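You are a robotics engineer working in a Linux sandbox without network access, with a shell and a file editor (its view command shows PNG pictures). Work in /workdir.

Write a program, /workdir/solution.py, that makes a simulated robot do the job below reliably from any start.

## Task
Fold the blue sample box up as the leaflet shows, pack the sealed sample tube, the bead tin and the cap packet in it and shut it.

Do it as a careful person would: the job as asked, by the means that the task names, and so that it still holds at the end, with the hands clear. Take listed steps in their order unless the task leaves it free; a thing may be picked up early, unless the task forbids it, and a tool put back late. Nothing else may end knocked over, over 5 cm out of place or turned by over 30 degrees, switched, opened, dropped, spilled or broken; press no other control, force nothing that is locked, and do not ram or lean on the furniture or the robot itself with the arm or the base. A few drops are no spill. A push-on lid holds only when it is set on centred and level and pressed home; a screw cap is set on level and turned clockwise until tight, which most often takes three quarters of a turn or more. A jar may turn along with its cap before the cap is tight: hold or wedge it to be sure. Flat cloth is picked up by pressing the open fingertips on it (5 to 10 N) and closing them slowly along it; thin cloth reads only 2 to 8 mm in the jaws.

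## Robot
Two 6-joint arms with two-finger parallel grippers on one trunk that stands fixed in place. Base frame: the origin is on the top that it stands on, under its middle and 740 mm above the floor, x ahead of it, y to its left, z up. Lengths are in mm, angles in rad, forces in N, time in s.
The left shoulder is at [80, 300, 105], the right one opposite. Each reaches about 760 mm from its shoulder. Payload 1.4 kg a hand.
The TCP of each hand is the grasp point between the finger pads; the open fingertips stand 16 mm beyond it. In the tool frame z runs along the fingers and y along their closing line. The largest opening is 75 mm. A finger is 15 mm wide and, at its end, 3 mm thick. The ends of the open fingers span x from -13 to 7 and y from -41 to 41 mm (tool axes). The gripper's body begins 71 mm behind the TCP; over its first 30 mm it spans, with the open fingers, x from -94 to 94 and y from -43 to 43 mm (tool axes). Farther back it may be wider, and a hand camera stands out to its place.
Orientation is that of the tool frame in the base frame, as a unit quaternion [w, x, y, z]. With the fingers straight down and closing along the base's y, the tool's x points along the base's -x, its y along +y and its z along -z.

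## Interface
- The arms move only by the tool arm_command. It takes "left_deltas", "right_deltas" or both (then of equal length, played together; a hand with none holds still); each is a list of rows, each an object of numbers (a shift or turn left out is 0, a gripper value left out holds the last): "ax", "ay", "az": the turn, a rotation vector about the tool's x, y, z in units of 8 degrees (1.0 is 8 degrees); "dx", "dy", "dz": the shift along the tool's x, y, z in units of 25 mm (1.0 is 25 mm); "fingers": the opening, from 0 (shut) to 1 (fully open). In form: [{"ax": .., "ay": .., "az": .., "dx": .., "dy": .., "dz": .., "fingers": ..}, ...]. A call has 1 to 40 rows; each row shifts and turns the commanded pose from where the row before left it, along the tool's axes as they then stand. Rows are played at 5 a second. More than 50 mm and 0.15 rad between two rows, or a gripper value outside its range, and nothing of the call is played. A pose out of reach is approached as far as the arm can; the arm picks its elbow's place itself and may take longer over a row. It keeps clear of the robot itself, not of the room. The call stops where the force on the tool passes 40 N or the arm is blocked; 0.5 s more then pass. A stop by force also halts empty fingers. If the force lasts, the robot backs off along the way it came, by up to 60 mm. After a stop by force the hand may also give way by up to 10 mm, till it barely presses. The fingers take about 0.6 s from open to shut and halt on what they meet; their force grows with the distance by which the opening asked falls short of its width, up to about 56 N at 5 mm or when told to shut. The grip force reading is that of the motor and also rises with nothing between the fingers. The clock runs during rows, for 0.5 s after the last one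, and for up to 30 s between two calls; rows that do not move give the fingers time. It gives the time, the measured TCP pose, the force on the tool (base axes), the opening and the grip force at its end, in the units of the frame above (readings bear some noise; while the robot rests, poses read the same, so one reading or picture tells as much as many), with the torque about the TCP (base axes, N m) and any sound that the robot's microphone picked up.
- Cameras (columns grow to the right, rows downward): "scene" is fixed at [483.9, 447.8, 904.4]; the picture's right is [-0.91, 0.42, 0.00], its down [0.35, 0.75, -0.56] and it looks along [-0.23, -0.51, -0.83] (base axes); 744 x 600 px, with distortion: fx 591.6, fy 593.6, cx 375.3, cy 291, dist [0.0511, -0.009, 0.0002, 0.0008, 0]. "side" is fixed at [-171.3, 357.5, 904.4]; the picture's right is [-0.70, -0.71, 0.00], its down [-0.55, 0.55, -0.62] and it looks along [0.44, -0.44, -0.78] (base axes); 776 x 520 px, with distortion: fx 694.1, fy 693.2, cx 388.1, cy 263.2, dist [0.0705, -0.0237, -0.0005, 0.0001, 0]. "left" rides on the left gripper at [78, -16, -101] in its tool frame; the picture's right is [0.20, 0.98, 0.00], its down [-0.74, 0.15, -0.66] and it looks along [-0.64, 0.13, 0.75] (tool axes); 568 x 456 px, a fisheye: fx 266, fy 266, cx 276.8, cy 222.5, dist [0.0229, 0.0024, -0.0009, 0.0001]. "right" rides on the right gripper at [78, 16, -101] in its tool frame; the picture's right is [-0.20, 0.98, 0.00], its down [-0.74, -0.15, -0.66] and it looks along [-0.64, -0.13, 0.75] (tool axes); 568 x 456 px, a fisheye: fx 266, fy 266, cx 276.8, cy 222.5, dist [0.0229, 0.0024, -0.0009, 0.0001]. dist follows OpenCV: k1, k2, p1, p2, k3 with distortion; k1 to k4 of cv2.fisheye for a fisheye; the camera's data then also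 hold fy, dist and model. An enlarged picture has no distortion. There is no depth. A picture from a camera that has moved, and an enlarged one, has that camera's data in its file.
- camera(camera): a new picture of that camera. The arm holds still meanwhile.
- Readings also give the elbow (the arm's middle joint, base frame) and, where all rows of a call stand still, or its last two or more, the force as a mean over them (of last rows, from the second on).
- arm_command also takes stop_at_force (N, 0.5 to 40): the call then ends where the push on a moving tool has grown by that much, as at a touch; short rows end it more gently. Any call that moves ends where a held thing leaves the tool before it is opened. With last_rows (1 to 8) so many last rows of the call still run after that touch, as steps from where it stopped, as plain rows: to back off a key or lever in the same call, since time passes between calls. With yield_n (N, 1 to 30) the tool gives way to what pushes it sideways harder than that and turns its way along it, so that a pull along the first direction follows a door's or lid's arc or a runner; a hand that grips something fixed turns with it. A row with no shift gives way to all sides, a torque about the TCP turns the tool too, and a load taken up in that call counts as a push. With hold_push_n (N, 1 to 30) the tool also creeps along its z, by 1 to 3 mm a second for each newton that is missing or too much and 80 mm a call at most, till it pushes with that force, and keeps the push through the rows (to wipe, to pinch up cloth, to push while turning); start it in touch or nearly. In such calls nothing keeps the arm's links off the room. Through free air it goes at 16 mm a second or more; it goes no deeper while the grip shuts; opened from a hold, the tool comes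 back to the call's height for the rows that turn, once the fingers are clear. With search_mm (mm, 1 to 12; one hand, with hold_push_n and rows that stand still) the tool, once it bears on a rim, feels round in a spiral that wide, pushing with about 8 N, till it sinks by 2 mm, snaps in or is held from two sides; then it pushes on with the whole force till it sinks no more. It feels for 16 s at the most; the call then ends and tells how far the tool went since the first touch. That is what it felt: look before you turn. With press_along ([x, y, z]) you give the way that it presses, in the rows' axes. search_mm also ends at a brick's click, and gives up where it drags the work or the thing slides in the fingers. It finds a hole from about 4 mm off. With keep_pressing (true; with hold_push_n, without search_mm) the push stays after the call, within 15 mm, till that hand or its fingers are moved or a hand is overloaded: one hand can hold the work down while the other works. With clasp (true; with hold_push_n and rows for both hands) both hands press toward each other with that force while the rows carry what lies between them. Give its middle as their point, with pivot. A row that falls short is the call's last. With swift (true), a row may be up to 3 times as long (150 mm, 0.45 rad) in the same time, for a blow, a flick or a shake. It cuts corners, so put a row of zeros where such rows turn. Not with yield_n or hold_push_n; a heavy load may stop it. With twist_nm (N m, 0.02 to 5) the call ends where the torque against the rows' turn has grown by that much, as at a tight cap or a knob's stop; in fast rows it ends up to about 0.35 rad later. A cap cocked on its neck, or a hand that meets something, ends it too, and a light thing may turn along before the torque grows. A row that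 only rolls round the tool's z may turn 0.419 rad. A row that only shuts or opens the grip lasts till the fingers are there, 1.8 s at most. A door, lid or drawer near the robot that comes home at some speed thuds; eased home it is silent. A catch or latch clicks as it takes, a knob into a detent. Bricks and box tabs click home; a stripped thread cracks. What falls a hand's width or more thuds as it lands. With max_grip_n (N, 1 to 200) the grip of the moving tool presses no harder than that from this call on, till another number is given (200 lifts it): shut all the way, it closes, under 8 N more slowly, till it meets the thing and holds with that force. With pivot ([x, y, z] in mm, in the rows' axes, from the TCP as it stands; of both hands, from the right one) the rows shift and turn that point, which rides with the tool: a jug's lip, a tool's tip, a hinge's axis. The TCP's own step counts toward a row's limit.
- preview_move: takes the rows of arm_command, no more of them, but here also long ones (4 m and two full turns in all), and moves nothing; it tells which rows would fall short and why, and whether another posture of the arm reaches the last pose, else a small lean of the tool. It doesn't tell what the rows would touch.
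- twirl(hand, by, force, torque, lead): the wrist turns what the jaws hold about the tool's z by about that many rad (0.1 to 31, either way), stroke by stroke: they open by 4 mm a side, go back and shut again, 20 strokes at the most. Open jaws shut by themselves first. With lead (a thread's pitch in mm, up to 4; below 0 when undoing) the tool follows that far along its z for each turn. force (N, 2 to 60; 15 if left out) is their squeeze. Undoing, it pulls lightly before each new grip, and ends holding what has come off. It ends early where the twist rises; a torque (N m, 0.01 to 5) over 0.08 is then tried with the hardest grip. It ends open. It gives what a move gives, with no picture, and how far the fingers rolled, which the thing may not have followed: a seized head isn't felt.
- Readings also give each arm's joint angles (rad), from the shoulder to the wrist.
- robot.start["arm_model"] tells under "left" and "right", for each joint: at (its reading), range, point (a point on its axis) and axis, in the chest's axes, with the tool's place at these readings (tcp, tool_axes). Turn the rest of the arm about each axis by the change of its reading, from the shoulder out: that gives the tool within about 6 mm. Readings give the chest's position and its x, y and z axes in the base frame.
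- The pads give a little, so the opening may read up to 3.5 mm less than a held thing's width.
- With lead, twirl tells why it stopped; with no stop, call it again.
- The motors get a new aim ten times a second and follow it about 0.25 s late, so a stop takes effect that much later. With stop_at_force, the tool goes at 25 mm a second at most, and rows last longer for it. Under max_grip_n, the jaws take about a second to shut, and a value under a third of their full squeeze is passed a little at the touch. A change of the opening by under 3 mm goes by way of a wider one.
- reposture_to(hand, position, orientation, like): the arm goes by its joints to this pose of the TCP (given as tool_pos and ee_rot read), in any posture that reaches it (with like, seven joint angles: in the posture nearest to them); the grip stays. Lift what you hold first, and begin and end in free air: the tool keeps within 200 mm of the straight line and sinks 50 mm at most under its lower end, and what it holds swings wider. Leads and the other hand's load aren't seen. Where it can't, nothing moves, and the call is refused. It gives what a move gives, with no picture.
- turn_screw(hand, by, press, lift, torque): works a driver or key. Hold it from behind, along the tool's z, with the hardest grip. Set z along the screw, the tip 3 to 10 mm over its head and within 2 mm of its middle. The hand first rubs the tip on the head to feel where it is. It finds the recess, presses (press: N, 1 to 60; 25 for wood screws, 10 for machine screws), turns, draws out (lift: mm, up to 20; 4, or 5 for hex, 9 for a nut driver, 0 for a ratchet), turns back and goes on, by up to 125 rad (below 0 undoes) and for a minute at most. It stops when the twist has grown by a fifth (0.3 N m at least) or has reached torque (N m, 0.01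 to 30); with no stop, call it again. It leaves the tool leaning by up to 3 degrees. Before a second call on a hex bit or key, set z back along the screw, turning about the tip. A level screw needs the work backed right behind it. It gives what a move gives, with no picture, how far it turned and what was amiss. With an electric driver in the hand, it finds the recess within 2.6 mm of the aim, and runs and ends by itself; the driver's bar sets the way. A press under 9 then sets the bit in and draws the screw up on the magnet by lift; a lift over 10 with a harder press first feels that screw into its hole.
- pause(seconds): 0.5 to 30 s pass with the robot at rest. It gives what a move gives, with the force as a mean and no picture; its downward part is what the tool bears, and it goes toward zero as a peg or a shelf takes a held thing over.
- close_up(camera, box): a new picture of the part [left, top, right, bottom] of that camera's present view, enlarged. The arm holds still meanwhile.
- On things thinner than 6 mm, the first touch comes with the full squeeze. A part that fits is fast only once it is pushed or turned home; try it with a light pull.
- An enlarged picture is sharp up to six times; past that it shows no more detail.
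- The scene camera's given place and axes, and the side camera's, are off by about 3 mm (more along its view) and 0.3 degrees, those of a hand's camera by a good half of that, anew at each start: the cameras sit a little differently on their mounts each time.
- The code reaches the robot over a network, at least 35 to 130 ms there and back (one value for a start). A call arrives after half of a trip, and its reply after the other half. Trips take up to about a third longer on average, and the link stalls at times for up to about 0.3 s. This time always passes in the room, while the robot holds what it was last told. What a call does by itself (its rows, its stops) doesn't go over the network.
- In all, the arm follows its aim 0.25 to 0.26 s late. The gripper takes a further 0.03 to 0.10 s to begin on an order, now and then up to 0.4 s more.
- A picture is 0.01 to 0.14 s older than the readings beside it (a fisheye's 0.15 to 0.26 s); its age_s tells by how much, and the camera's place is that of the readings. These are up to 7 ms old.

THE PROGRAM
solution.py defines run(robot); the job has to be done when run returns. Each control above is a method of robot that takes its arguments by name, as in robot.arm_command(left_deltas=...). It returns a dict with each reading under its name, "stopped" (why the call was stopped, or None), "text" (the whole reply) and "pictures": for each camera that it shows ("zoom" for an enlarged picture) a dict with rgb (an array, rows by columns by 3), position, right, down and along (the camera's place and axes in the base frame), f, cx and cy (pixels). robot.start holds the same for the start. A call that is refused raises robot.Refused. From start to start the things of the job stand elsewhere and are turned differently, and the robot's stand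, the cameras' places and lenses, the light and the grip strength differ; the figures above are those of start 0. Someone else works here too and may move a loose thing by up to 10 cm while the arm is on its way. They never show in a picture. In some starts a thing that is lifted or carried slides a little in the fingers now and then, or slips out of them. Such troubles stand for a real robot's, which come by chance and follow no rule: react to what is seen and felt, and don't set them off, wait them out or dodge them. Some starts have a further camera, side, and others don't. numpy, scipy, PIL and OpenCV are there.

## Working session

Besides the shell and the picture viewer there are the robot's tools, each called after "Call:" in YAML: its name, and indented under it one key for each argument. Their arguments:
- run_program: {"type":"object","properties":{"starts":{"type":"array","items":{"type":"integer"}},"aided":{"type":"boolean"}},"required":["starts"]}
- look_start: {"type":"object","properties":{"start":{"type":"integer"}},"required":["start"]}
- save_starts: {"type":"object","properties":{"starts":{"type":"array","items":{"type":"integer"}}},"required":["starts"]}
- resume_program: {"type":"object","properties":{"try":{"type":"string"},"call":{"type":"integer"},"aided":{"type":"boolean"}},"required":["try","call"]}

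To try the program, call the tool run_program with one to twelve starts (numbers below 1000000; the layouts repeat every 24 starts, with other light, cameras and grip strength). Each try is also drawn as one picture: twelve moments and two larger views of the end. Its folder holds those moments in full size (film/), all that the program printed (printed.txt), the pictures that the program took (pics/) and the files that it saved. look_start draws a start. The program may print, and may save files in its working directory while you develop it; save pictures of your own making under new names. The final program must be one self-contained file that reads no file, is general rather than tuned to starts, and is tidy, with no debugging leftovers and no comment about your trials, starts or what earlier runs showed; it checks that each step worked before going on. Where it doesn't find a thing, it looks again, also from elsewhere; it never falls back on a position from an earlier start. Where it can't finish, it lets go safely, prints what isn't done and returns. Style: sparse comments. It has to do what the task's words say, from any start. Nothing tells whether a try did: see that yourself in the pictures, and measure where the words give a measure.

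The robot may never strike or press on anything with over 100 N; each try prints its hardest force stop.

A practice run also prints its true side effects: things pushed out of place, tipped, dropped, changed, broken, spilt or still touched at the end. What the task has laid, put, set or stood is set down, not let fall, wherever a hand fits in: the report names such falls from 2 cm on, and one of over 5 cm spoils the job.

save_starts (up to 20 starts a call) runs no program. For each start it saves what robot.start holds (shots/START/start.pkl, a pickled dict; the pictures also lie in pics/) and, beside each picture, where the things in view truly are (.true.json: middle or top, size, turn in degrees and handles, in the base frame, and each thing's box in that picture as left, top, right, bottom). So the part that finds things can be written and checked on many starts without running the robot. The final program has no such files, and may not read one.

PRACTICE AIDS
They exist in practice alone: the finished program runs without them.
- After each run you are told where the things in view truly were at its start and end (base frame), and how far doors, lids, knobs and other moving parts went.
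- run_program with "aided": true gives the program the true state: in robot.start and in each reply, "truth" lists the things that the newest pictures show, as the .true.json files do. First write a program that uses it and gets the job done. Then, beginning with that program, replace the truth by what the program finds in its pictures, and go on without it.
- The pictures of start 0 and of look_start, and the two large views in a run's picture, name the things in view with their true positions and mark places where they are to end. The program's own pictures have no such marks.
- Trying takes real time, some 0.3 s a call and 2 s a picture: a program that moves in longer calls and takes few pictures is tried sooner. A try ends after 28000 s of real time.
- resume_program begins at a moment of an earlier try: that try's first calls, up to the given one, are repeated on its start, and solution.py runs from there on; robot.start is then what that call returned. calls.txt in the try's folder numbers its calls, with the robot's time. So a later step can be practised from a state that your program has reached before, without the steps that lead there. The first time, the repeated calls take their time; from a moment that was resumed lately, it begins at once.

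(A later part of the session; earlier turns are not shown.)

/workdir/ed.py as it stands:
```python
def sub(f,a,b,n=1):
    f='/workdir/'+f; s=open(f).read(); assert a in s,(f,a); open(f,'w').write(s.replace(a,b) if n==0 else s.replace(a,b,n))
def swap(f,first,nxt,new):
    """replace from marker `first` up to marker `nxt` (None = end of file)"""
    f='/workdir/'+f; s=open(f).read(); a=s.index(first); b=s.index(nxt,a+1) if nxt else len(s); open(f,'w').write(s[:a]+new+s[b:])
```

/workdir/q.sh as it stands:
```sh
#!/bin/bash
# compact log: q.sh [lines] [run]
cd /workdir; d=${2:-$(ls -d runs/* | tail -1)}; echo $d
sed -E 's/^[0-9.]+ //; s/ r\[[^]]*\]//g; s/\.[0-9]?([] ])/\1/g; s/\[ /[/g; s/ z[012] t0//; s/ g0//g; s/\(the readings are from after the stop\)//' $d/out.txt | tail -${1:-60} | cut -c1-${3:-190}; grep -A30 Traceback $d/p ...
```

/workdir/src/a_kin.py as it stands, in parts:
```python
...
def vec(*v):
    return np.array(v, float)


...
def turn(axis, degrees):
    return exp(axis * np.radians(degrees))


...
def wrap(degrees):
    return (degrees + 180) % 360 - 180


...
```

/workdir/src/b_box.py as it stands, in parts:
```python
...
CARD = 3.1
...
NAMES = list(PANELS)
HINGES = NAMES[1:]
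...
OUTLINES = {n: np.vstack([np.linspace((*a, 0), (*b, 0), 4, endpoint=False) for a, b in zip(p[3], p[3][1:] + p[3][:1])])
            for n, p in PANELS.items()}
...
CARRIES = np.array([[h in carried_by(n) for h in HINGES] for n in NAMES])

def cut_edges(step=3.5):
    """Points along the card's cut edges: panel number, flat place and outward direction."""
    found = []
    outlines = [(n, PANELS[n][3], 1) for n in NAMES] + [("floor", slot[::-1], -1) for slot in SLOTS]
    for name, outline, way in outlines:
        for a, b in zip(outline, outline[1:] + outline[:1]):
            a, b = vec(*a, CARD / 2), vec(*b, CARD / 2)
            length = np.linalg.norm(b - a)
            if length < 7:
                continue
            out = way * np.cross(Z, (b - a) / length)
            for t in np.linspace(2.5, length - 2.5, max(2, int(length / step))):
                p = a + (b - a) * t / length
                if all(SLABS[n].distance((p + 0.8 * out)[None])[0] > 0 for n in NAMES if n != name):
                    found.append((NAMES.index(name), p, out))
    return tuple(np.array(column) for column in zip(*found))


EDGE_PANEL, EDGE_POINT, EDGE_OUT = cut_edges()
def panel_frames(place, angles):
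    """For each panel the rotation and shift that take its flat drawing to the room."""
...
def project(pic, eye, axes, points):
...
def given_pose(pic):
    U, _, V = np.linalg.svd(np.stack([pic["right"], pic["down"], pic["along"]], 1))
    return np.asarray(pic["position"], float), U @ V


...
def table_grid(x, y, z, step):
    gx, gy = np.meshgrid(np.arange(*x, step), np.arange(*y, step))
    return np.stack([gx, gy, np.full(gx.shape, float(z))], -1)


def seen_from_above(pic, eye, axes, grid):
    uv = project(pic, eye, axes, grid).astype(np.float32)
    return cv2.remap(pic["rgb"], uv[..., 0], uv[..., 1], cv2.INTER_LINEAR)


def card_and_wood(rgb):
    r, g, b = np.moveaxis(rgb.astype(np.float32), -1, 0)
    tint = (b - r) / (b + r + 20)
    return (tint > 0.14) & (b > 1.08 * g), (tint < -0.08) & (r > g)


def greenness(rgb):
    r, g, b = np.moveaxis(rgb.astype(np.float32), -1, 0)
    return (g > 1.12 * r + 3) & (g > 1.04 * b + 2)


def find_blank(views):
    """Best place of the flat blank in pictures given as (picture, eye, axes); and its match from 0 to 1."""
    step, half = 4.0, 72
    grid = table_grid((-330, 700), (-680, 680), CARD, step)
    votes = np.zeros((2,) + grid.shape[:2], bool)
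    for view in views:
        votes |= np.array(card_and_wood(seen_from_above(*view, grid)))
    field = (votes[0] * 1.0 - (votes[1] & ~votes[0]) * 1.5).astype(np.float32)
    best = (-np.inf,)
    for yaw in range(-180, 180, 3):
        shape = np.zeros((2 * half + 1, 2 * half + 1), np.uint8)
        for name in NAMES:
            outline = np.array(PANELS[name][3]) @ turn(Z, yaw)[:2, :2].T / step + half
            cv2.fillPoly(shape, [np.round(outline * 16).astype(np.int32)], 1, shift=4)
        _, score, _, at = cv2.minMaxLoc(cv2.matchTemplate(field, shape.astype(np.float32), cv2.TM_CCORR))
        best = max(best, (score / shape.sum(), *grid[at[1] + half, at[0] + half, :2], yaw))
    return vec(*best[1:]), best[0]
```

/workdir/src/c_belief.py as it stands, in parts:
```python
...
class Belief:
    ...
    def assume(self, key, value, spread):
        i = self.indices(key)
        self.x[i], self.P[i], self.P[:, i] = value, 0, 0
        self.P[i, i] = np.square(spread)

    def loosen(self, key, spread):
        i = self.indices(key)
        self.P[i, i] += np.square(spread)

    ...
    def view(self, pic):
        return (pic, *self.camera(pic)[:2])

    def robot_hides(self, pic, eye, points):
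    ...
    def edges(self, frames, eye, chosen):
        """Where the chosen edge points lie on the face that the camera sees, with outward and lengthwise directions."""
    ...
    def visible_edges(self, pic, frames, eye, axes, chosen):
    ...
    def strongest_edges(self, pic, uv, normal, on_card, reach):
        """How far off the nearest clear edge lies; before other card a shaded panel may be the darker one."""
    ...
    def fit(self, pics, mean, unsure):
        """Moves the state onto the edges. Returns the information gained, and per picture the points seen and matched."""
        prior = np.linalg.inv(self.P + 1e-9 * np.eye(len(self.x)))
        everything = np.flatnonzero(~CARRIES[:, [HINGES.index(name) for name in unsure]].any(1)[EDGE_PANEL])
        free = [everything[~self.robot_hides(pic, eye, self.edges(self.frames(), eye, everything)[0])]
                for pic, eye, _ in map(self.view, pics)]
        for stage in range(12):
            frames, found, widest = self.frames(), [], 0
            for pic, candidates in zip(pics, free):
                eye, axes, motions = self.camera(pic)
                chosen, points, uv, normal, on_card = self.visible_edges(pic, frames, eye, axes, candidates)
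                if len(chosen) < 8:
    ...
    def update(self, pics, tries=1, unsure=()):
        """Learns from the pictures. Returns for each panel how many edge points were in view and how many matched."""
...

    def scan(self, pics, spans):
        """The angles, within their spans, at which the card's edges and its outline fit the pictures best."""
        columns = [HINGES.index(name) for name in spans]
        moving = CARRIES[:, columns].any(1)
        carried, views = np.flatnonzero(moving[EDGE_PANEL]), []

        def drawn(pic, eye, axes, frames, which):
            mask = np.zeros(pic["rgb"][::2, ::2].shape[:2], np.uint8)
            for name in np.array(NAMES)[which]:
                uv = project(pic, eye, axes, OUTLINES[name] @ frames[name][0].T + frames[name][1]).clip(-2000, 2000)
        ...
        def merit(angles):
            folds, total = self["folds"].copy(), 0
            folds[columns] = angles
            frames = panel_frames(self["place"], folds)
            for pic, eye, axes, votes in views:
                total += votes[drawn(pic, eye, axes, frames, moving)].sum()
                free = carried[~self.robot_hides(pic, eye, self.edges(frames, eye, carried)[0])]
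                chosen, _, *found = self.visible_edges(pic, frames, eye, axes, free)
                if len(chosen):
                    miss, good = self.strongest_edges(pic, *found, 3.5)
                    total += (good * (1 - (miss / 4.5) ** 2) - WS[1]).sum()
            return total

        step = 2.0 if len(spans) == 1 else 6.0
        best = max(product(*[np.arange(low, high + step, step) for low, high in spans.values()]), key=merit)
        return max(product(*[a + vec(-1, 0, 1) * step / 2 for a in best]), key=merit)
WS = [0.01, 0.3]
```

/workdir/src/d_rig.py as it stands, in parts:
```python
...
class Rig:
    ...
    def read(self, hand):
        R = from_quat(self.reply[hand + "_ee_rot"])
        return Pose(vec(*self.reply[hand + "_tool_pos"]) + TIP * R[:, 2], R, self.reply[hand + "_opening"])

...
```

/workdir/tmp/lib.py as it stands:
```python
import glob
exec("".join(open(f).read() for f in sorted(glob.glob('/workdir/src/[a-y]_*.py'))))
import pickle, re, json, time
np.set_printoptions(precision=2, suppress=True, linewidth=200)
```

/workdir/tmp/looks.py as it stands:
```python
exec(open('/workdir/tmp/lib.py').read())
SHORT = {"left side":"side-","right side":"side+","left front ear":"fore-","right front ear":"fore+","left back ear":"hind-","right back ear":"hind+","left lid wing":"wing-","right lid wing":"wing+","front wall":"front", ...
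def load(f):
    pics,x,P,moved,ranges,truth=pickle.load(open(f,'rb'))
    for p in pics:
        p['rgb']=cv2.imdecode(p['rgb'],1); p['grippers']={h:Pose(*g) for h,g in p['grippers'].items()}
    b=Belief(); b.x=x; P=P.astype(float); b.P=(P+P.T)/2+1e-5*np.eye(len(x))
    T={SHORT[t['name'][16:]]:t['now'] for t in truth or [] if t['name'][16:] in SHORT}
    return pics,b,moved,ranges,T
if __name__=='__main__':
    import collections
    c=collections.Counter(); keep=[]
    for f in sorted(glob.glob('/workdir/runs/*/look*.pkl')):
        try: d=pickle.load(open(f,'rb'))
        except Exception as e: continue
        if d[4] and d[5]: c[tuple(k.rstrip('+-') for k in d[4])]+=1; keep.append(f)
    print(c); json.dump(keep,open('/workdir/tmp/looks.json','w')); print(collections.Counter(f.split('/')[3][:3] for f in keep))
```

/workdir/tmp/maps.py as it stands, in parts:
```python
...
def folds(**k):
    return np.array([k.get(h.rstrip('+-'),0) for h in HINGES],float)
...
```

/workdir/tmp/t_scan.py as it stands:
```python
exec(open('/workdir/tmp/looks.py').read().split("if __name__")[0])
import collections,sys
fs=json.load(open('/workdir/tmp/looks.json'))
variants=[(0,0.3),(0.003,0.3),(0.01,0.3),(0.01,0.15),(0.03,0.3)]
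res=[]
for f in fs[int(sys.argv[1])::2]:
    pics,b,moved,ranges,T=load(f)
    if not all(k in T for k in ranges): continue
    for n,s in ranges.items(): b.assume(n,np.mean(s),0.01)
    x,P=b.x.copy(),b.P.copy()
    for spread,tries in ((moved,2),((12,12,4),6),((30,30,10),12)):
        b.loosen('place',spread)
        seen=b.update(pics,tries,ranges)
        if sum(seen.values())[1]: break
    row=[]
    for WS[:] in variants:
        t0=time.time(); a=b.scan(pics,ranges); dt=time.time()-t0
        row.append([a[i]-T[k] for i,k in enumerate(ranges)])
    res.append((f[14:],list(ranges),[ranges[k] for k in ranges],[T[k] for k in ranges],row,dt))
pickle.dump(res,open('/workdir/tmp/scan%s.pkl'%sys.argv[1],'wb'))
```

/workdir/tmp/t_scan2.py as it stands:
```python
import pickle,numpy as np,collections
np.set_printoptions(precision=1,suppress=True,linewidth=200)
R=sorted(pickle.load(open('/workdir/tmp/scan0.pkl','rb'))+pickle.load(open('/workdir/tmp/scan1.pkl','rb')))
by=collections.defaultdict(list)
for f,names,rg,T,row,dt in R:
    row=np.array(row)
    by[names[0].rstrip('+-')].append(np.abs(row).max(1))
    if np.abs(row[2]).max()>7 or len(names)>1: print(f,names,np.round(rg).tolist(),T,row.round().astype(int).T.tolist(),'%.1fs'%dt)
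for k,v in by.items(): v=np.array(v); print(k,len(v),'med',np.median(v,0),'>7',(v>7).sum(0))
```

```bash
cd /workdir && python3 - <<'E'
from ed import *
sub('src/c_belief.py','''        """The angles, within their spans, at which the card's edges and its outline fit the pictures best."""''','''        """The angles at which the card's edges and outline fit the pictures best; spans give least, likely and most."""''')
sub('src/c_belief.py','''            folds, total = self["folds"].copy(), 0
            folds[columns] = angles''','''            folds = self["folds"].copy()
            folds[columns] = angles
            total = -sum(WS[2] * min(abs(a - span[1]), 16) for a, span in zip(angles, spans.values()))''')
sub('src/c_belief.py','for low, high in spans.values()]','for low, _, high in spans.values()]')
sub('src/c_belief.py','WS = [0.01, 0.3]','WS = [0.01, 0.3, 0.6]')
sub('tmp/t_scan.py','variants=[(0,0.3),(0.003,0.3),(0.01,0.3),(0.01,0.15),(0.03,0.3)]','variants=[(0.01,0.3,0),(0.01,0.2,0.3),(0.01,0.2,0.6),(0.01,0.2,1),(0.02,0.2,0.6)]')
sub('tmp/t_scan.py','''    for n,s in ranges.items(): b.assume(n,np.mean(s),0.01)''','''    if 'inner' in ranges: continue
    def likely(n,s):
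        k=n.rstrip('+-')
        if k in('side','wing','flap'): return min(np.interp(s[0]+6,(0,14,25,42),(14,32,52,85)),s[1])
        return {'hind':80,'fore':82,'front':17,'rim':70 if len(ranges)>1 else 10,'back':88 if s[0]>20 else 41,'lid':92 if s[0]>5 else 24}[k]
    ranges={n:(s[0],likely(n,s),s[1]) for n,s in ranges.items()}
    for n,s in ranges.items(): b.assume(n,s[1],0.01)''')
E
(OMP_NUM_THREADS=1 python3 tmp/t_scan.py 0 & OMP_NUM_THREADS=1 python3 tmp/t_scan.py 1; wait) 2>&1 | tail -5;  python3 tmp/t_scan2.py; python3 - <<'E'
import pickle,numpy as np
R=sorted(pickle.load(open('/workdir/tmp/scan0.pkl','rb'))+pickle.load(open('/workdir/tmp/scan1.pkl','rb')))
for k in ('side','wing','flap'):
    print(k,sorted((round(rg[0][0]+6),round(T[0])) for f,n,rg,T,row,dt in R if n[0].startswith(k)))
E
```

```text
037_start9/look101.pkl ['hind+'] [[-5.0, 80.0, 110.0]] [5.9] [[12, 12, 74, 74, 74]] 0.3s
037_start9/look107.pkl ['hind+'] [[-2.0, 80.0, 110.0]] [14.0] [[6, 6, 66, 66, 66]] 0.3s
039_start1/look087.pkl ['side-'] [[38.0, 85.0, 104.0]] [78.2] [[7, 7, 7, 7, 7]] 0.5s
043_start1/look125.pkl ['hind-'] [[-5.0, 80.0, 110.0]] [19.3] [[9, 11, 61, 61, 61]] 0.3s
043_start13/look120.pkl ['rim'] [[-6.0, 10.0, 44.0]] [10.9] [[9, 9, 9, 9, 9]] 0.3s
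043_start13/look127.pkl ['rim'] [[14.0, 10.0, 71.0]] [13.9] [[59, 59, 59, 59, 59]] 0.4s
043_start9/look099.pkl ['hind+'] [[-5.0, 80.0, 110.0]] [-7.7] [[8, 5, 88, 88, 5]] 0.3s
043_start9/look105.pkl ['hind+'] [[-4.0, 80.0, 110.0]] [-7.7] [[7, 7, 88, 88, 3]] 0.3s
043_start9/look117.pkl ['hind+'] [[-6.0, 80.0, 110.0]] [-7.8] [[7, 7, 88, 88, 1]] 0.3s
043_start9/look186.pkl ['hind+'] [[-4.0, 80.0, 110.0]] [-7.9] [[7, 7, 88, 88, 3]] 0.2s
066_start13/look428.pkl ['back', 'lid'] [[30, 88, 92], [10, 92, 100]] [87.3, 94.0] [[3, 3, 3, 3, 3], [-3, -3, -3, -3, -3]] 4.8s
067_start13/look149.pkl ['front', 'rim'] [[0, 17, 60], [0, 70, 100]] [17.4, 69.6] [[7, 7, -2, 1, 7], [-10, -10, 5, 2, -10]] 3.9s
067_start13/look167.pkl ['front', 'rim'] [[0, 17, 60], [0, 70, 100]] [17.2, 55.1] [[4, 4, 4, 1, 7], [-4, -4, -4, 2, -7]] 3.6s
side 49 med [0.8 0.7 0.7 0.8 0.9] >7 [2 1 1 1 1]
hind 28 med [ 6.8  2.9  1.9 87.7  1.9] >7 [ 9  3  7 18  3]
fore 19 med [ 2.   1.9  1.9 25.   1.9] >7 [ 1  0  0 10  0]
rim 7 med [3.4 3.4 3.4 3.4 4. ] >7 [2 2 2 2 2]
front 7 med [3.3 3.3 3.3 1.9 3.3] >7 [1 1 0 0 3]
wing 8 med [1.6 1.6 1.6 1.6 2.1] >7 [0 0 0 0 0]
flap 3 med [2.8 2.8 2.8 2.8 3.8] >7 [0 0 0 0 0]
back 1 med [3. 3. 3. 3. 3.] >7 [0 0 0 0 0]
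side [(0, 10), (0, 12), (0, 12), (0, 15), (0, 15), (0, 16), (0, 18), (0, 20), (0, 27), (0, 29), (0, 29), (10, 36), (13, 38), (13, 39), (16, 21), (16, 26), (16, 38), (18, 41), (21, 24), (21, 41), (24, 25), (25, 66), (25, 68), (26, 44), (29, 59), (30, 29), (30, 29), (30, 29), (30, 29), (30, 29), (30, 30), (33, 36), (35, 48), (39, 45), (39, 47), (39, 47), (41, 46), (41, 48), (44, 78), (45, 78), (45, 82), (47, 79), (47, 82), (49, 78), (49, 83), (58, 85), (66, 82), (68, 84), (78, 86)]
wing [(0, 6), (0, 12), (7, 40), (12, 23), (26, 88), (40, 48), (49, 84), (82, 88)]
flap [(0, 31), (32, 49), (50, 55)]
```

```bash
cd /workdir && python3 - <<'E'
import pickle,numpy as np
R=sorted(pickle.load(open('/workdir/tmp/scan0.pkl','rb'))+pickle.load(open('/workdir/tmp/scan1.pkl','rb')))
import collections
d=collections.defaultdict(list)
for f,n,rg,T,row,dt in R:
    if n[0][:4] in ('side','wing','flap'): d[f.split('/')[0],n[0]].append(round(T[0]))
for k,v in d.items(): print(k,v)
E
./q.sh 400 runs/043_start9 150 | grep -v "seen\|scan" | sed -n '/raise_sides/,/SAVED/p' | cut -c1-130 | head -70
```

```text
('037_start9', 'side-') [18, 41, 46, 78]
('037_start9', 'side+') [12, 39, 47, 79]
('039_start1', 'side+') [10, 36, 36, 48, 78]
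('039_start1', 'side-') [15, 26, 44, 78]
('039_start13', 'side+') [29, 29, 30, 29, 29, 29, 29]
('043_start1', 'side+') [16, 21, 41, 48, 83]
('043_start1', 'side-') [20, 24, 25, 66, 82]
('043_start13', 'side+') [29, 59, 85]
('043_start13', 'side-') [27, 68, 84]
('043_start9', 'side-') [15, 38, 47, 82]
('043_start9', 'side+') [12, 38, 45, 82, 86]
('053_start13', 'wing-') [6, 40, 48, 84, 88]
('053_start13', 'wing+') [12, 23, 88]
('053_start13', 'flap') [31, 49, 55]
===== raise_sides
station ('side-', 0, 1) 0.0s [267 -187 -176] margin 0.40 crowd 3
#18 raise_panel:1140 |r [-93 0 55] d[-0 0 0] F[0 0 1] o74  
#20 stroke:1154 |r [-94 0 12 ] d[-2 0 -0] F[0 0 1] o74  
#21 stroke:1155 |r [-93 0 -1 ] d[-1 0 -2] F[4 -2 24] o74  
#22 stroke:1160 |r [-64 3 2] d[15 3 -16] F[3 -2 22] o21 box 274 -195 -176 side-=15  
#23 stroke:1169 |r [-91 1 55] d[0 1 0] F[1 0 -1] o74 box 273 -195 -176  
#26 stroke:1154 |r [-91 -0 12] d[-0 -0 0] F[1 0 1] o74  
#27 stroke:1155 |r [-91 -0 -1] d[-0 -0 -2] F[5 -2 26] o73  
#28 stroke:1160 |r [-73 2 10 ] d[2 2 -7] F[-2 -2 21] o50 g6 box 274 -195 -176 side-=72  
#29 wait  
#30 stroke:1169 |r [-90 0 55] d[0 0 0] F[2 0 -1] o74 side-=38  
#33 stroke:1154 |r [-84 -0 13] d[-0 -0 1] F[-1 1 1] o74  
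#34 stroke:1155 |r [-84 -1 -1] d[-1 -1 -2] F[6 -2 23] o74  
#35 stroke:1160 |r [-71 -0 -1] d[7 -0 -4] F[0 -3 26] o41 g4 box 275 -195 -176 side-=72  
#36 wait box 275 -196 -176 side-=87  
#37 stroke:1169 |r [-83 0 55] d[0 0 0] F[0 0 -1] o74 box 274 -196 -176 side-=47  
#40 stroke:1154 |r [-80 0 14] d[-0 0 2] F[-1 -1 0] o74  
#41 stroke:1155 |r [-81 -0 -2] d[-2 -0 -3] F[5 -1 22] o74  
#42 stroke:1166 |r [-50 1 -0] d[0 1 -8] F[-2 -2 30] o19 g6 box 277 -196 -176 side-=141 hind-=-13 fore-=-13  
#43 wait side-=143 hind-=-20 fore-=-20  
#44 stroke:1169 |r [-80 0 56] d[-0 0 1] F[1 0 0] o74 box 274 -196 -176 side-=82 hind-=-5 fore-=-5  
station ('side+', -40, -1) 0.0s [272 -187 -176] margin 0.13 crowd 3
#47 raise_panel:1140 |r [93 -39 56] d[0 0 1] F[0 1 0] o74  
#49 stroke:1154 |r [93 -38 14] d[1 1 2] F[0 0 1] o74  
#50 stroke:1155 |r [98 -36 -1 ] d[6 3 -2] F[0 -2 23] o74  
#51 stroke:1160 |r [73 -38 9] d[-6 1 -9] F[-3 -1 24] o33 side+=12  
#52 stroke:1169 |r [92 -39 55] d[0 0 0] F[0 0 0] o74  
#55 stroke:1154 |r [91 -39 12] d[-0 0 0] F[0 0 0] o74  
#56 stroke:1155 |r [95 -38 -1 ] d[4 1 -2] F[1 -3 22] o74  
#57 stroke:1160 |r [79 -38 14] d[2 2 -3 ] F[0 -2 24] o53 g6 box 273 -196 -176 side+=72  
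#58 wait  
#59 stroke:1169 |r [91 -40 55] d[0 -0 0] F[-1 0 0] o74 side+=38  
#62 stroke:1154 |r [84 -38 13] d[0 1 0] F[0 0 1] o74  
#63 stroke:1155 |r [89 -38 -1] d[6 2 -3] F[5 -4 23] o74  
#64 stroke:1160 |r [80 -37 -0] d[1 3 -3] F[0 -3 22] o53 g4 side+=61  
#65 wait side+=84  
#66 stroke:1169 |r [84 -39 55] d[0 0 0] F[-1 0 -1] o74 box 274 -197 -176 side+=45  
#69 stroke:1154 |r [81 -39 13] d[0 1 1] F[0 0 0] o74  
#70 stroke:1155 |r [87 -37 -1] d[6 3 -3 ] F[2 -3 22] o74  
#71 stroke:1166 |r [56 -38 4] d[5 2 -2] F[2 -1 22] o19 g7 side+=141 fore+=-9 hind+=-9  
#72 wait side+=143 fore+=-20 hind+=-20  
#73 stroke:1169 |r [81 -39 54] d[0 0 -0] F[0 0 0] o74 box 276 -197 -176 side+=82 fore+=-6 hind+=-6  
#76 stroke:1154 |r [74 -41 12] d[0 -1 0] F[0 -1 0] o74  
#77 stroke:1155 |r [81 -38 -2] d[7 1 -3] F[1 -2 22] o74  
#78 stroke:1166 |r [54 -38 4] d[7 1 -2] F[0 -4 30] o25 g6 box 274 -197 -176 side+=144 fore+=-21 hind+=-21  
#79 wait fore+=-26 hind+=-26  
#80 stroke:1169 |r [74 -39 55] d[0 0 0] F[0 0 -1] o74 box 276 -198 -176 side+=86 fore+=-10 hind+=-10  
SAVED raise_sides call 82 box 276 -198 -176 side+=86 fore+=-10 hind+=-10 side-=82 fore-=-5 hind-=-5 
```

```bash
cd /workdir && ./q.sh 400 runs/043_start9 210 | sed -n '/turn_ears/,$p' | head -42; echo; ./q.sh 400 runs/043_start1 210 | sed -n '/turn_ears/,$p' | grep -v "seen" | sed -n 8,34p
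```

```text
===== turn_ears
#83 carry:1107 |r [-81 -12 64] d[-0 -0 2] F[-1 0 0] o48  
   seen ['right'] [189  98] [273  -189 -176]  !side+ 102(86) !fore+ 0(-10) !hind+ 0(-10) !fore- 0(-5) !hind- 0(-5) 0.1s
#85 carry:1109 |r [-79 -10 24 ] d[1 1 2 ] F[1 0 0] o2 g50 box 275 -197 -177 side-=90  
#86 carry:1113 |r [-109 -40 65] d[0 0 -1] F[0 1 0] o47 box 295 -162 180 side-=82  
   seen ['right', 'scene'] [348 231] [294 -154 -180]  !side+ 102(86) !fore+ 0(-10) !fore- 0(-5) !hind- 0(-5) 0.2s
station 36 30.4s [294 -154 -180] margin 0.08 crowd 1
#89 turn_ears:1189 |r [1 133 76] d[1 0 0] F[0 1 0] o35  
#90 hold_down:1175 |l [-0 -123 55] d[-0 -0 -0] F[1 -1 -1] o74  
   seen ['left'] [314 184] [294 -155 -180]  !fore+ 0(-10) !hind+ 0(-10) !fore- 0(-5) !hind- 0(-5) 0.1s
#92 hold_down:1177 |l [0 -100 16] d[0 -0 0] F[1 -1 0] o74  
#93 hold_down:1178 |l [3 -106 -3] d[3 -6 -9] F[2 -3 31] o74  
#94 turn_ear:1200 |r [72 105 58] d[2 1 1] F[0 1 0] o35  
   seen ['right'] [215 115] [291  -157 -179]  !side+ 102(86) !fore+ 0(-10) !hind+ 0(-10) !fore- 0(-5) 0.2s
#96 turn_ear:1203 |r [30 49 12] d[1 2 0] F[-2 1 0] o35 hind+=-8 side+=61 fore+=-7  
#97 wait  
#98 turn_ear:1206 |r [20 91 60] d[1 1 0] F[1 -1 0] o35  
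   seen ['right'] [170  96] [291 -157 -179]  !fore+ 0(-7) !hind+ 53(-8) !fore- 0(-5) !hind- -0(-5) 0.1s
   scan hind+ -5..111 -> 1 score 0 true -7.7
   seen ['right'] [133  87] [290 -158 -179]  !fore+ 0(-7) !hind+ 1(-8) !fore- 0(-5) !hind- -0(-5) 0.1s
#100 turn_ear:1200 |r [69 104 57 ] d[0 0 -0 ] F[0 0 0] o35  
   seen ['right'] [201 111] [287  -160  -179]  !side+ 102(61) !fore+ 0(-7) !hind+ 1(-8) !fore- 0(-5) 0.1s
#102 turn_ear:1203 |r [30 48 12] d[0 0 0] F[-1 0 1] o35  
#103 wait  
#104 turn_ear:1206 |r [20 89 60] d[1 -0 0] F[0 0 0] o35  
   seen ['right'] [176 101] [289 -158 -179]  !fore+ 0(-7) !hind+ 53(-8) !fore- 0(-5) !hind- -0(-5) 0.1s
   scan hind+ -4..110 -> 0 score 0 true -7.7
   seen ['right'] [141  88] [289 -159  -179 ]  !fore+ 0(-7) !hind+ 0(-8) !fore- 0(-5) !hind- -0(-5) 0.1s
#106 turn_ear:1200 |r [68 104 57] d[-0 0 0] F[-1 0 0] o35 box 295 -163 180  
   seen ['right'] [199 110] [286 -160 -179 ]  !side+ 102(61) !fore+ 0(-7) !hind+ 0(-8) !fore- 0(-5) 0.1s
#108 turn_ear:1203 |r [29 48 12] d[0 1 0] F[0 0 0] o35  
#109 wait  
#110 turn_ear:1206 |r [19 92 59] d[0 2 -0] F[0 1 0] o35  
   seen ['right'] [169  94] [290 -159 -179]  !fore+ 0(-7) !hind+ 53(-8) !fore- 0(-5) !hind- -0(-5) 0.1s
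   scan hind+ -5..111 -> -1 score 0 true -7.7
   seen ['right'] [151  98] [291 -159 -179]  !fore+ 0(-7) !hind+ -1(-8) !fore- 0(-5) !hind- -0(-5) 0.1s
#112 turn_ear:1200 |r [68 105 57] d[-0 1 0] F[1 1 0] o35  
   seen ['right'] [200 111] [288 -160 -179]  !side+ 102(61) !fore+ 0(-7) !hind+ -1(-8) !fore- 0(-5) 0.1s
#114 turn_ear:1203 |r [30 49 12] d[1 2 0] F[-1 1 0] o35  
#115 wait  
#116 turn_ear:1206 |r [20 90 59] d[1 0 -0] F[0 0 0] o35  
   seen ['right'] [175  98] [290 -158 -179]  !fore+ 0(-7) !hind+ 52(-8) !fore- 0(-5) !hind- -0(-5) 0.1s

#112 hold_down:1177 |r [-0 -101 16] d[-0 -1 1 ] F[1 -2 -1] o74  
#113 hold_down:1178 |r [-3 -108 -4] d[-3 -8 -10 ] F[-1 -1 29] o74  
#114 turn_ear:1200 |l [78 105 58] d[-1 1 1] F[-2 -1 0] o35  
#116 turn_ear:1203 |l [39 51 12] d[-1 1 0] F[1 0 1] o35 box 312 195 0 hind+=140 side+=87  
#117 wait  
#118 turn_ear:1206 |l [29 95 60] d[0 -0 0] F[0 0 -1] o35 hind+=80 side+=83  
   scan hind+ -5..111 -> 87 score 6 true 79.9
#120 turn_ear:1200 |l [-77 103 58] d[-0 -0 1] F[1 -1 1] o35  
#122 turn_ear:1203 |l [-54 80 8] d[-16 30 -3] F[-3 13 3] o36 g2 box 311 195 0 z5 t3 hind-=41 front=2 back=-10 side-=103 lid=7  
#123 wait box 312 195 0 z4 t2  
#124 turn_ear:1206 |l [-28 97 58] d[-1 1 -1] F[1 -1 0] o35 box 314 196 -1 front=-0 hind-=19 back=-0 lid=0 side-=82  
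   scan hind- -5..111 -> 27 score 1 true 19.3
#126 turn_ear:1200 |l [-56 105 57 ] d[-0 1 0 ] F[1 1 0] o35  
#128 turn_ear:1203 |l [-49 105 32] d[0 0 0] F[-1 3 17] o35 rim=2 hind-=16 side-=98  ['stopped in row 4 (left hand): the force on the tool passed its limit at 65 N ; the commanded pose is now the mea']
NOTE withdraw right stopped in row 4 (left hand): the force on the tool passed its limit a
#129 withdraw:1005 |r [7 -87 100] d[6 13 25 ] F[0 0 -1] o74  
NOTE withdraw left stopped in row 4 (left hand): the force on the tool passed its limit a
#130 withdraw:1005 |l [-51 105 71] d[0 0 0] F[1 0 -1] o55 side-=82  
   scan hind- 22..110 -> 22 score 4 true 15.4
station 27 0.0s [310 197  -0] margin 0.11 crowd 8
#135 turn_ears:1189 |l [1 125 80] d[1 0 0] F[-1 -1 -1] o36  
#136 hold_down:1175 |r [8 -107 80] d[8 15 25 ] F[0 1 0] o74  
#138 hold_down:1177 |r [9 -79 43] d[9 20 27] F[-1 -1 0] o74  
#139 hold_down:1178 |r [-0 -99 5] d[-0 0 -0] F[0 0 10] o74  
#140 turn_ear:1200 |l [-61 103 55] d[1 -0 -1] F[1 0 0] o36  
#142 turn_ear:1203 |l [-38 50 12] d[1 0 0] F[1 0 0] o36 hind-=141 side-=85  
#143 wait  
```

```bash
cd /workdir && python3 - <<'E'
from ed import *
# ---- belief
swap('src/c_belief.py','    def scan(',None,'''    def votes(self, pic):
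        """At half size: above zero where the picture shows card, below where it shows the table."""
        if "votes" not in pic:
            card, wood = card_and_wood(pic["rgb"][::2, ::2])
            pic["votes"] = np.float32(1.1 * card - 0.1 - 0.9 * (wood | greenness(pic["rgb"][::2, ::2])))
        return pic["votes"]

    def drawn(self, view, frames, which):
        mask = np.zeros(self.votes(view[0]).shape, np.uint8)
        for name in np.array(NAMES)[which]:
            uv = project(*view, OUTLINES[name] @ frames[name][0].T + frames[name][1]).clip(-2000, 2000)
            cv2.fillPoly(mask, [np.round(uv * 8).astype(np.int32)], 1, shift=4)
        return mask > 0

    def bare(self, pics, unsure):
        """The share of the box, as it is believed to lie, through which the table shows."""
        votes = np.concatenate([self.votes(pic)[self.drawn(self.view(pic), self.frames(), ~moved_by(unsure))] for pic in pics])
        return ((votes < -0.5).sum() + 10) / ((np.abs(votes) > 0.5).sum() + 10)

    def scan(self, pics, spans):
        """The angles at which the card's edges and outline fit the pictures best; spans give least, likely and most."""
        moving, frames, views = moved_by(spans), self.frames(), list(map(self.view, pics))
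        carried = np.flatnonzero(moving[EDGE_PANEL])
        weights = [self.votes(pic) * ~self.drawn((pic, eye, axes), frames, ~moving)
                   * (np.linalg.norm(eye - frames["floor"][1]) / pic["f"]) ** 2 / 17 for pic, eye, axes in views]

        def merit(angles):
            folds = self["folds"].copy()
            folds[[HINGES.index(name) for name in spans]] = angles
            frames = panel_frames(self["place"], folds)
            total = -0.3 * sum(min(abs(a - span[1]), 16) for a, span in zip(angles, spans.values()))
            for (pic, eye, axes), weight in zip(views, weights):
                total += weight[self.drawn((pic, eye, axes), frames, moving)].sum()
                free = carried[~self.robot_hides(pic, eye, self.edges(frames, eye, carried)[0])]
                chosen, _, *found = self.visible_edges(pic, frames, eye, axes, free)
                if len(chosen):
                    miss, good = self.strongest_edges(pic, *found, 3.5)
                    total += (good * (1 - (miss / 4.5) ** 2) - 0.2).sum()
            return total

        step = 2.0 if len(spans) == 1 else 6.0
        best = max(product(*[np.arange(high, low - step, -step) for low, _, high in spans.values()]), key=merit)
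        return max(product(*[np.minimum(a + vec(-1, 0, 1) * step / 2, span[2]) for a, span in zip(best, spans.values())]), key=merit)
''')
sub('src/c_belief.py','everything = np.flatnonzero(~CARRIES[:, [HINGES.index(name) for name in unsure]].any(1)[EDGE_PANEL])','everything = np.flatnonzero(~moved_by(unsure)[EDGE_PANEL])')
sub('src/b_box.py','def cut_edges','''def moved_by(hinges):
    return CARRIES[:, [HINGES.index(name) for name in hinges]].any(1)


def cut_edges''')
swap('src/b_box.py','def find_blank',None,'''def find_box(views, folds, around, span, turns):
    """The place near a given one where the box's outline best covers what is blue, in views of (picture, eye, axes)."""
    step, half = 4.0, 80
    grid = table_grid(*[c + vec(-1, 1) * (span + half * step) for c in around[:2]], CARD, step)
    fields = [card - 1.5 * wood for card, wood in (card_and_wood(seen_from_above(*view, grid)) for view in views)]
    best = (-np.inf,)
    for yaw in turns:
        frames, total = panel_frames((*around[:2], yaw), folds), 0
        for (_, eye, _), field in zip(views, fields):
            shape = np.zeros((2 * half + 1, 2 * half + 1), np.float32)
            for name, (R, t) in frames.items():
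                p = OUTLINES[name] @ R.T + t
                shadow = (eye + (p - eye) * (eye[2] - CARD) / np.maximum(eye[2] - p[:, 2:], 40))[:, :2]
                cv2.fillPoly(shape, [np.round(((shadow - around[:2]) / step + half) * 16).astype(np.int32)], 1, shift=4)
            total = total + cv2.matchTemplate(np.float32(field), shape / shape.sum(), cv2.TM_CCORR)
        _, score, _, at = cv2.minMaxLoc(total)
        best = max(best, (score, *grid[at[1] + half, at[0] + half, :2], yaw))
    return vec(*best[1:])
''')
E
cat > tmp/t_bare.py <<'E'
exec(open('/workdir/tmp/looks.py').read().split("if __name__")[0])
fs=sorted(glob.glob('/workdir/runs/0[456]*/look*.pkl'))[::4]
out=[]
for f in fs:
    pics,b,moved,ranges,T=load(f)
    for n,s in ranges.items(): b.assume(n,np.mean(s),0.01)
    b.loosen('place',(6,6,2)); seen=b.update(pics,2,ranges)
    good=b.bare(pics,ranges); place=b['place'].copy(); w=[]
    for d in (vec(20,0,0),vec(0,20,0),vec(50,0,0),vec(0,-50,0)):
        b.assume('place',place+turn(Z,place[2])@d,1); w.append(b.bare(pics,ranges))
    b.assume('place',place+vec(60,-70,15),1); t0=time.time()
    got=find_box([b.view(p) for p in pics],b['folds'],b['place'],130,b['place'][2]+np.arange(-45,46,3))
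    out.append((good,*w,np.linalg.norm((got-place)[:2]),abs(got[2]-place[2]),len(pics),time.time()-t0))
    if good>0.04 or out[-1][5]>15: print(f[14:],[p['camera'] for p in pics],np.array(out[-1]),sum(seen.values()))
print(np.percentile(out,[0,10,50,90,100],axis=0))
for s in range(24):
    st=pickle.load(open(f'/workdir/shots/{s}/start.pkl','rb'))
    tr=[x for g in glob.glob(f'/workdir/shots/{s}/pics/*.true.json') for x in (lambda t:t if isinstance(t,list) else t['things'])(json.load(open(g))) if x['name']=='blue sample box'][0]
    r=[]
    for cams in (('scene','side'),('scene',)):
        v=[(st['pictures'][c],*given_pose(st['pictures'][c])) for c in cams if c in st['pictures']]
        t0=time.time(); p=find_box(v,np.zeros(len(HINGES)),vec(200,0),330,range(-180,180,3)); r+=[np.linalg.norm(p[:2]-tr['centre'][:2]),wrap(p[2]-tr['yaw'])]
    print(s,np.round(r).astype(int),end='; ')
print(time.time()-t0)
E
python3 tmp/t_bare.py
```

```text
040_start1/look137.pkl ['left'] [0.05 0.09 0.05 0.19 0.27 8.25 0.   1.   0.1 ] [278 176]
040_start1/look160.pkl ['left'] [ 0.07  0.1   0.06  0.19  0.32 29.73  3.    1.    0.09] [279 195]
041_start1/look188.pkl ['right'] [ 0.06  0.09  0.07  0.15  0.31 13.42  3.    1.    0.09] [221 170]
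043_start1/look104.pkl ['left'] [ 0.03  0.16  0.03  0.26  0.09 24.41  3.    1.    0.09] [240 167]
043_start13/look129.pkl ['right'] [0.07 0.22 0.05 0.33 0.29 8.25 0.   1.   0.16] [306   0]
043_start13/look150.pkl ['right', 'scene'] [0.04 0.14 0.06 0.3  0.23 4.47 0.   2.   0.15] [428 265]
043_start9/look048.pkl ['right'] [ 0.    0.1   0.    0.2   0.06 37.58 60.    1.    0.1 ] [233 192]
043_start9/look105.pkl ['right'] [ 0.    0.03  0.01  0.14  0.04 30.27  9.    1.    0.1 ] [155 107]
043_start9/look117.pkl ['right'] [ 0.    0.03  0.01  0.14  0.04 30.27  9.    1.    0.1 ] [154 108]
043_start9/look134.pkl ['right'] [ 0.    0.03  0.02  0.13  0.05 30.27  9.    1.    0.1 ] [146 105]
043_start9/look146.pkl ['right'] [ 0.    0.03  0.01  0.13  0.04 34.    9.    1.    0.1 ] [145 105]
043_start9/look160.pkl ['left'] [ 0.02  0.07  0.01  0.22  0.39 16.12  6.    1.    0.1 ] [283 194]
043_start9/look174.pkl ['right'] [ 0.    0.03  0.01  0.13  0.04 30.27  9.    1.    0.11] [144 103]
043_start9/look186.pkl ['right'] [ 0.    0.03  0.01  0.13  0.04 30.    9.    1.    0.22] [145 104]
043_start9/look202.pkl ['right'] [ 0.    0.03  0.02  0.13  0.04 34.    9.    1.    0.12] [146 103]
043_start9/look214.pkl ['right'] [ 0.    0.03  0.01  0.13  0.04 34.23  9.    1.    0.1 ] [144 108]
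044_start13/look141.pkl ['right'] [ 0.04  0.09  0.05  0.19  0.11 32.56  0.    1.    0.1 ] [265   0]
045_start13/look162.pkl ['left'] [ 0.1   0.14  0.03  0.15  0.48 25.06 18.    1.    0.1 ] [152  96]
046_start13/look157.pkl ['left'] [ 0.1   0.13  0.03  0.15  0.48 27.2  18.    1.    0.1 ] [154  96]
053_start13/look262.pkl ['right'] [ 0.05  0.18  0.07  0.35  0.13 18.44  0.    1.    0.1 ] [128  63]
053_start13/look328.pkl ['right', 'left', 'scene', 'side'] [0.05 0.15 0.1  0.32 0.25 2.   0.   4.   0.72] [711 404]
055_start13/look322.pkl ['right'] [ 0.1   0.11  0.29  0.12  0.02 84.4  18.    1.    0.11] [156  96]
056_start13/look344.pkl ['left'] [ 0.06  0.16  0.06  0.29  0.45 19.7   3.    1.    0.1 ] [134   0]
058_start13/look320.pkl ['left'] [0.08 0.18 0.09 0.33 0.48 7.21 9.   1.   0.1 ] [126 101]
059_start13/look335.pkl ['right'] [ 0.05  0.18  0.05  0.35  0.12 20.1   0.    1.    0.11] [126  63]
062_start13/look367.pkl ['left', 'scene', 'side'] [0.05 0.1  0.09 0.24 0.34 6.   0.   3.   0.28] [388 294]
064_start13/look379.pkl ['right', 'scene'] [0.06 0.17 0.07 0.27 0.22 4.47 3.   2.   0.17] [380 212]
065_start13/look379.pkl ['right', 'scene'] [0.05 0.16 0.07 0.27 0.22 4.47 3.   2.   0.2 ] [378 216]
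066_start13/look416.pkl ['right', 'left'] [0.05 0.12 0.05 0.15 0.23 8.25 3.   2.   0.16] [263 173]
[[ 0.    0.03  0.    0.1   0.02  2.    0.    1.    0.09]
 [ 0.    0.03  0.01  0.13  0.04  2.    0.    1.    0.09]
 [ 0.02  0.1   0.04  0.22  0.14  8.25  0.    1.    0.11]
 [ 0.06  0.17  0.07  0.32  0.38 30.27  9.    2.9   0.28]
 [ 0.1   0.22  0.29  0.35  0.48 84.4  60.    4.    0.72]]
0 [14 -2 15  1]; 1 [ 6  1 11  1]; 2 [13  0 18  0]; 3 [9 0 9 0]; 4 [ 3 -1  3 -1]; 5 [20  0 25  0]; 6 [9 0 6 0]; 7 [ 7  0 12  0]; 8 [2 1 2 1]; 9 [ 4 -1 18 -1]; 10 [16  1 21  1]; 11 [ 9 -2  6 -2]; 12 [4 1 1 1]; 13 [ 7  1 11  1]; 14 [ 4 -1 12 -1]; 15 [12  0 12  0]; 16 [12  1 14  1]; 17 [ 7  2  5 -1]; 18 [5 0 9 0]; 19 [6 1 6 1]; 20 [7 1 7 1]; 21 [4 0 1 0]; 22 [ 2 -1  7 -1]; 23 [ 8 -1 12 -1]; 0.3333721160888672
```

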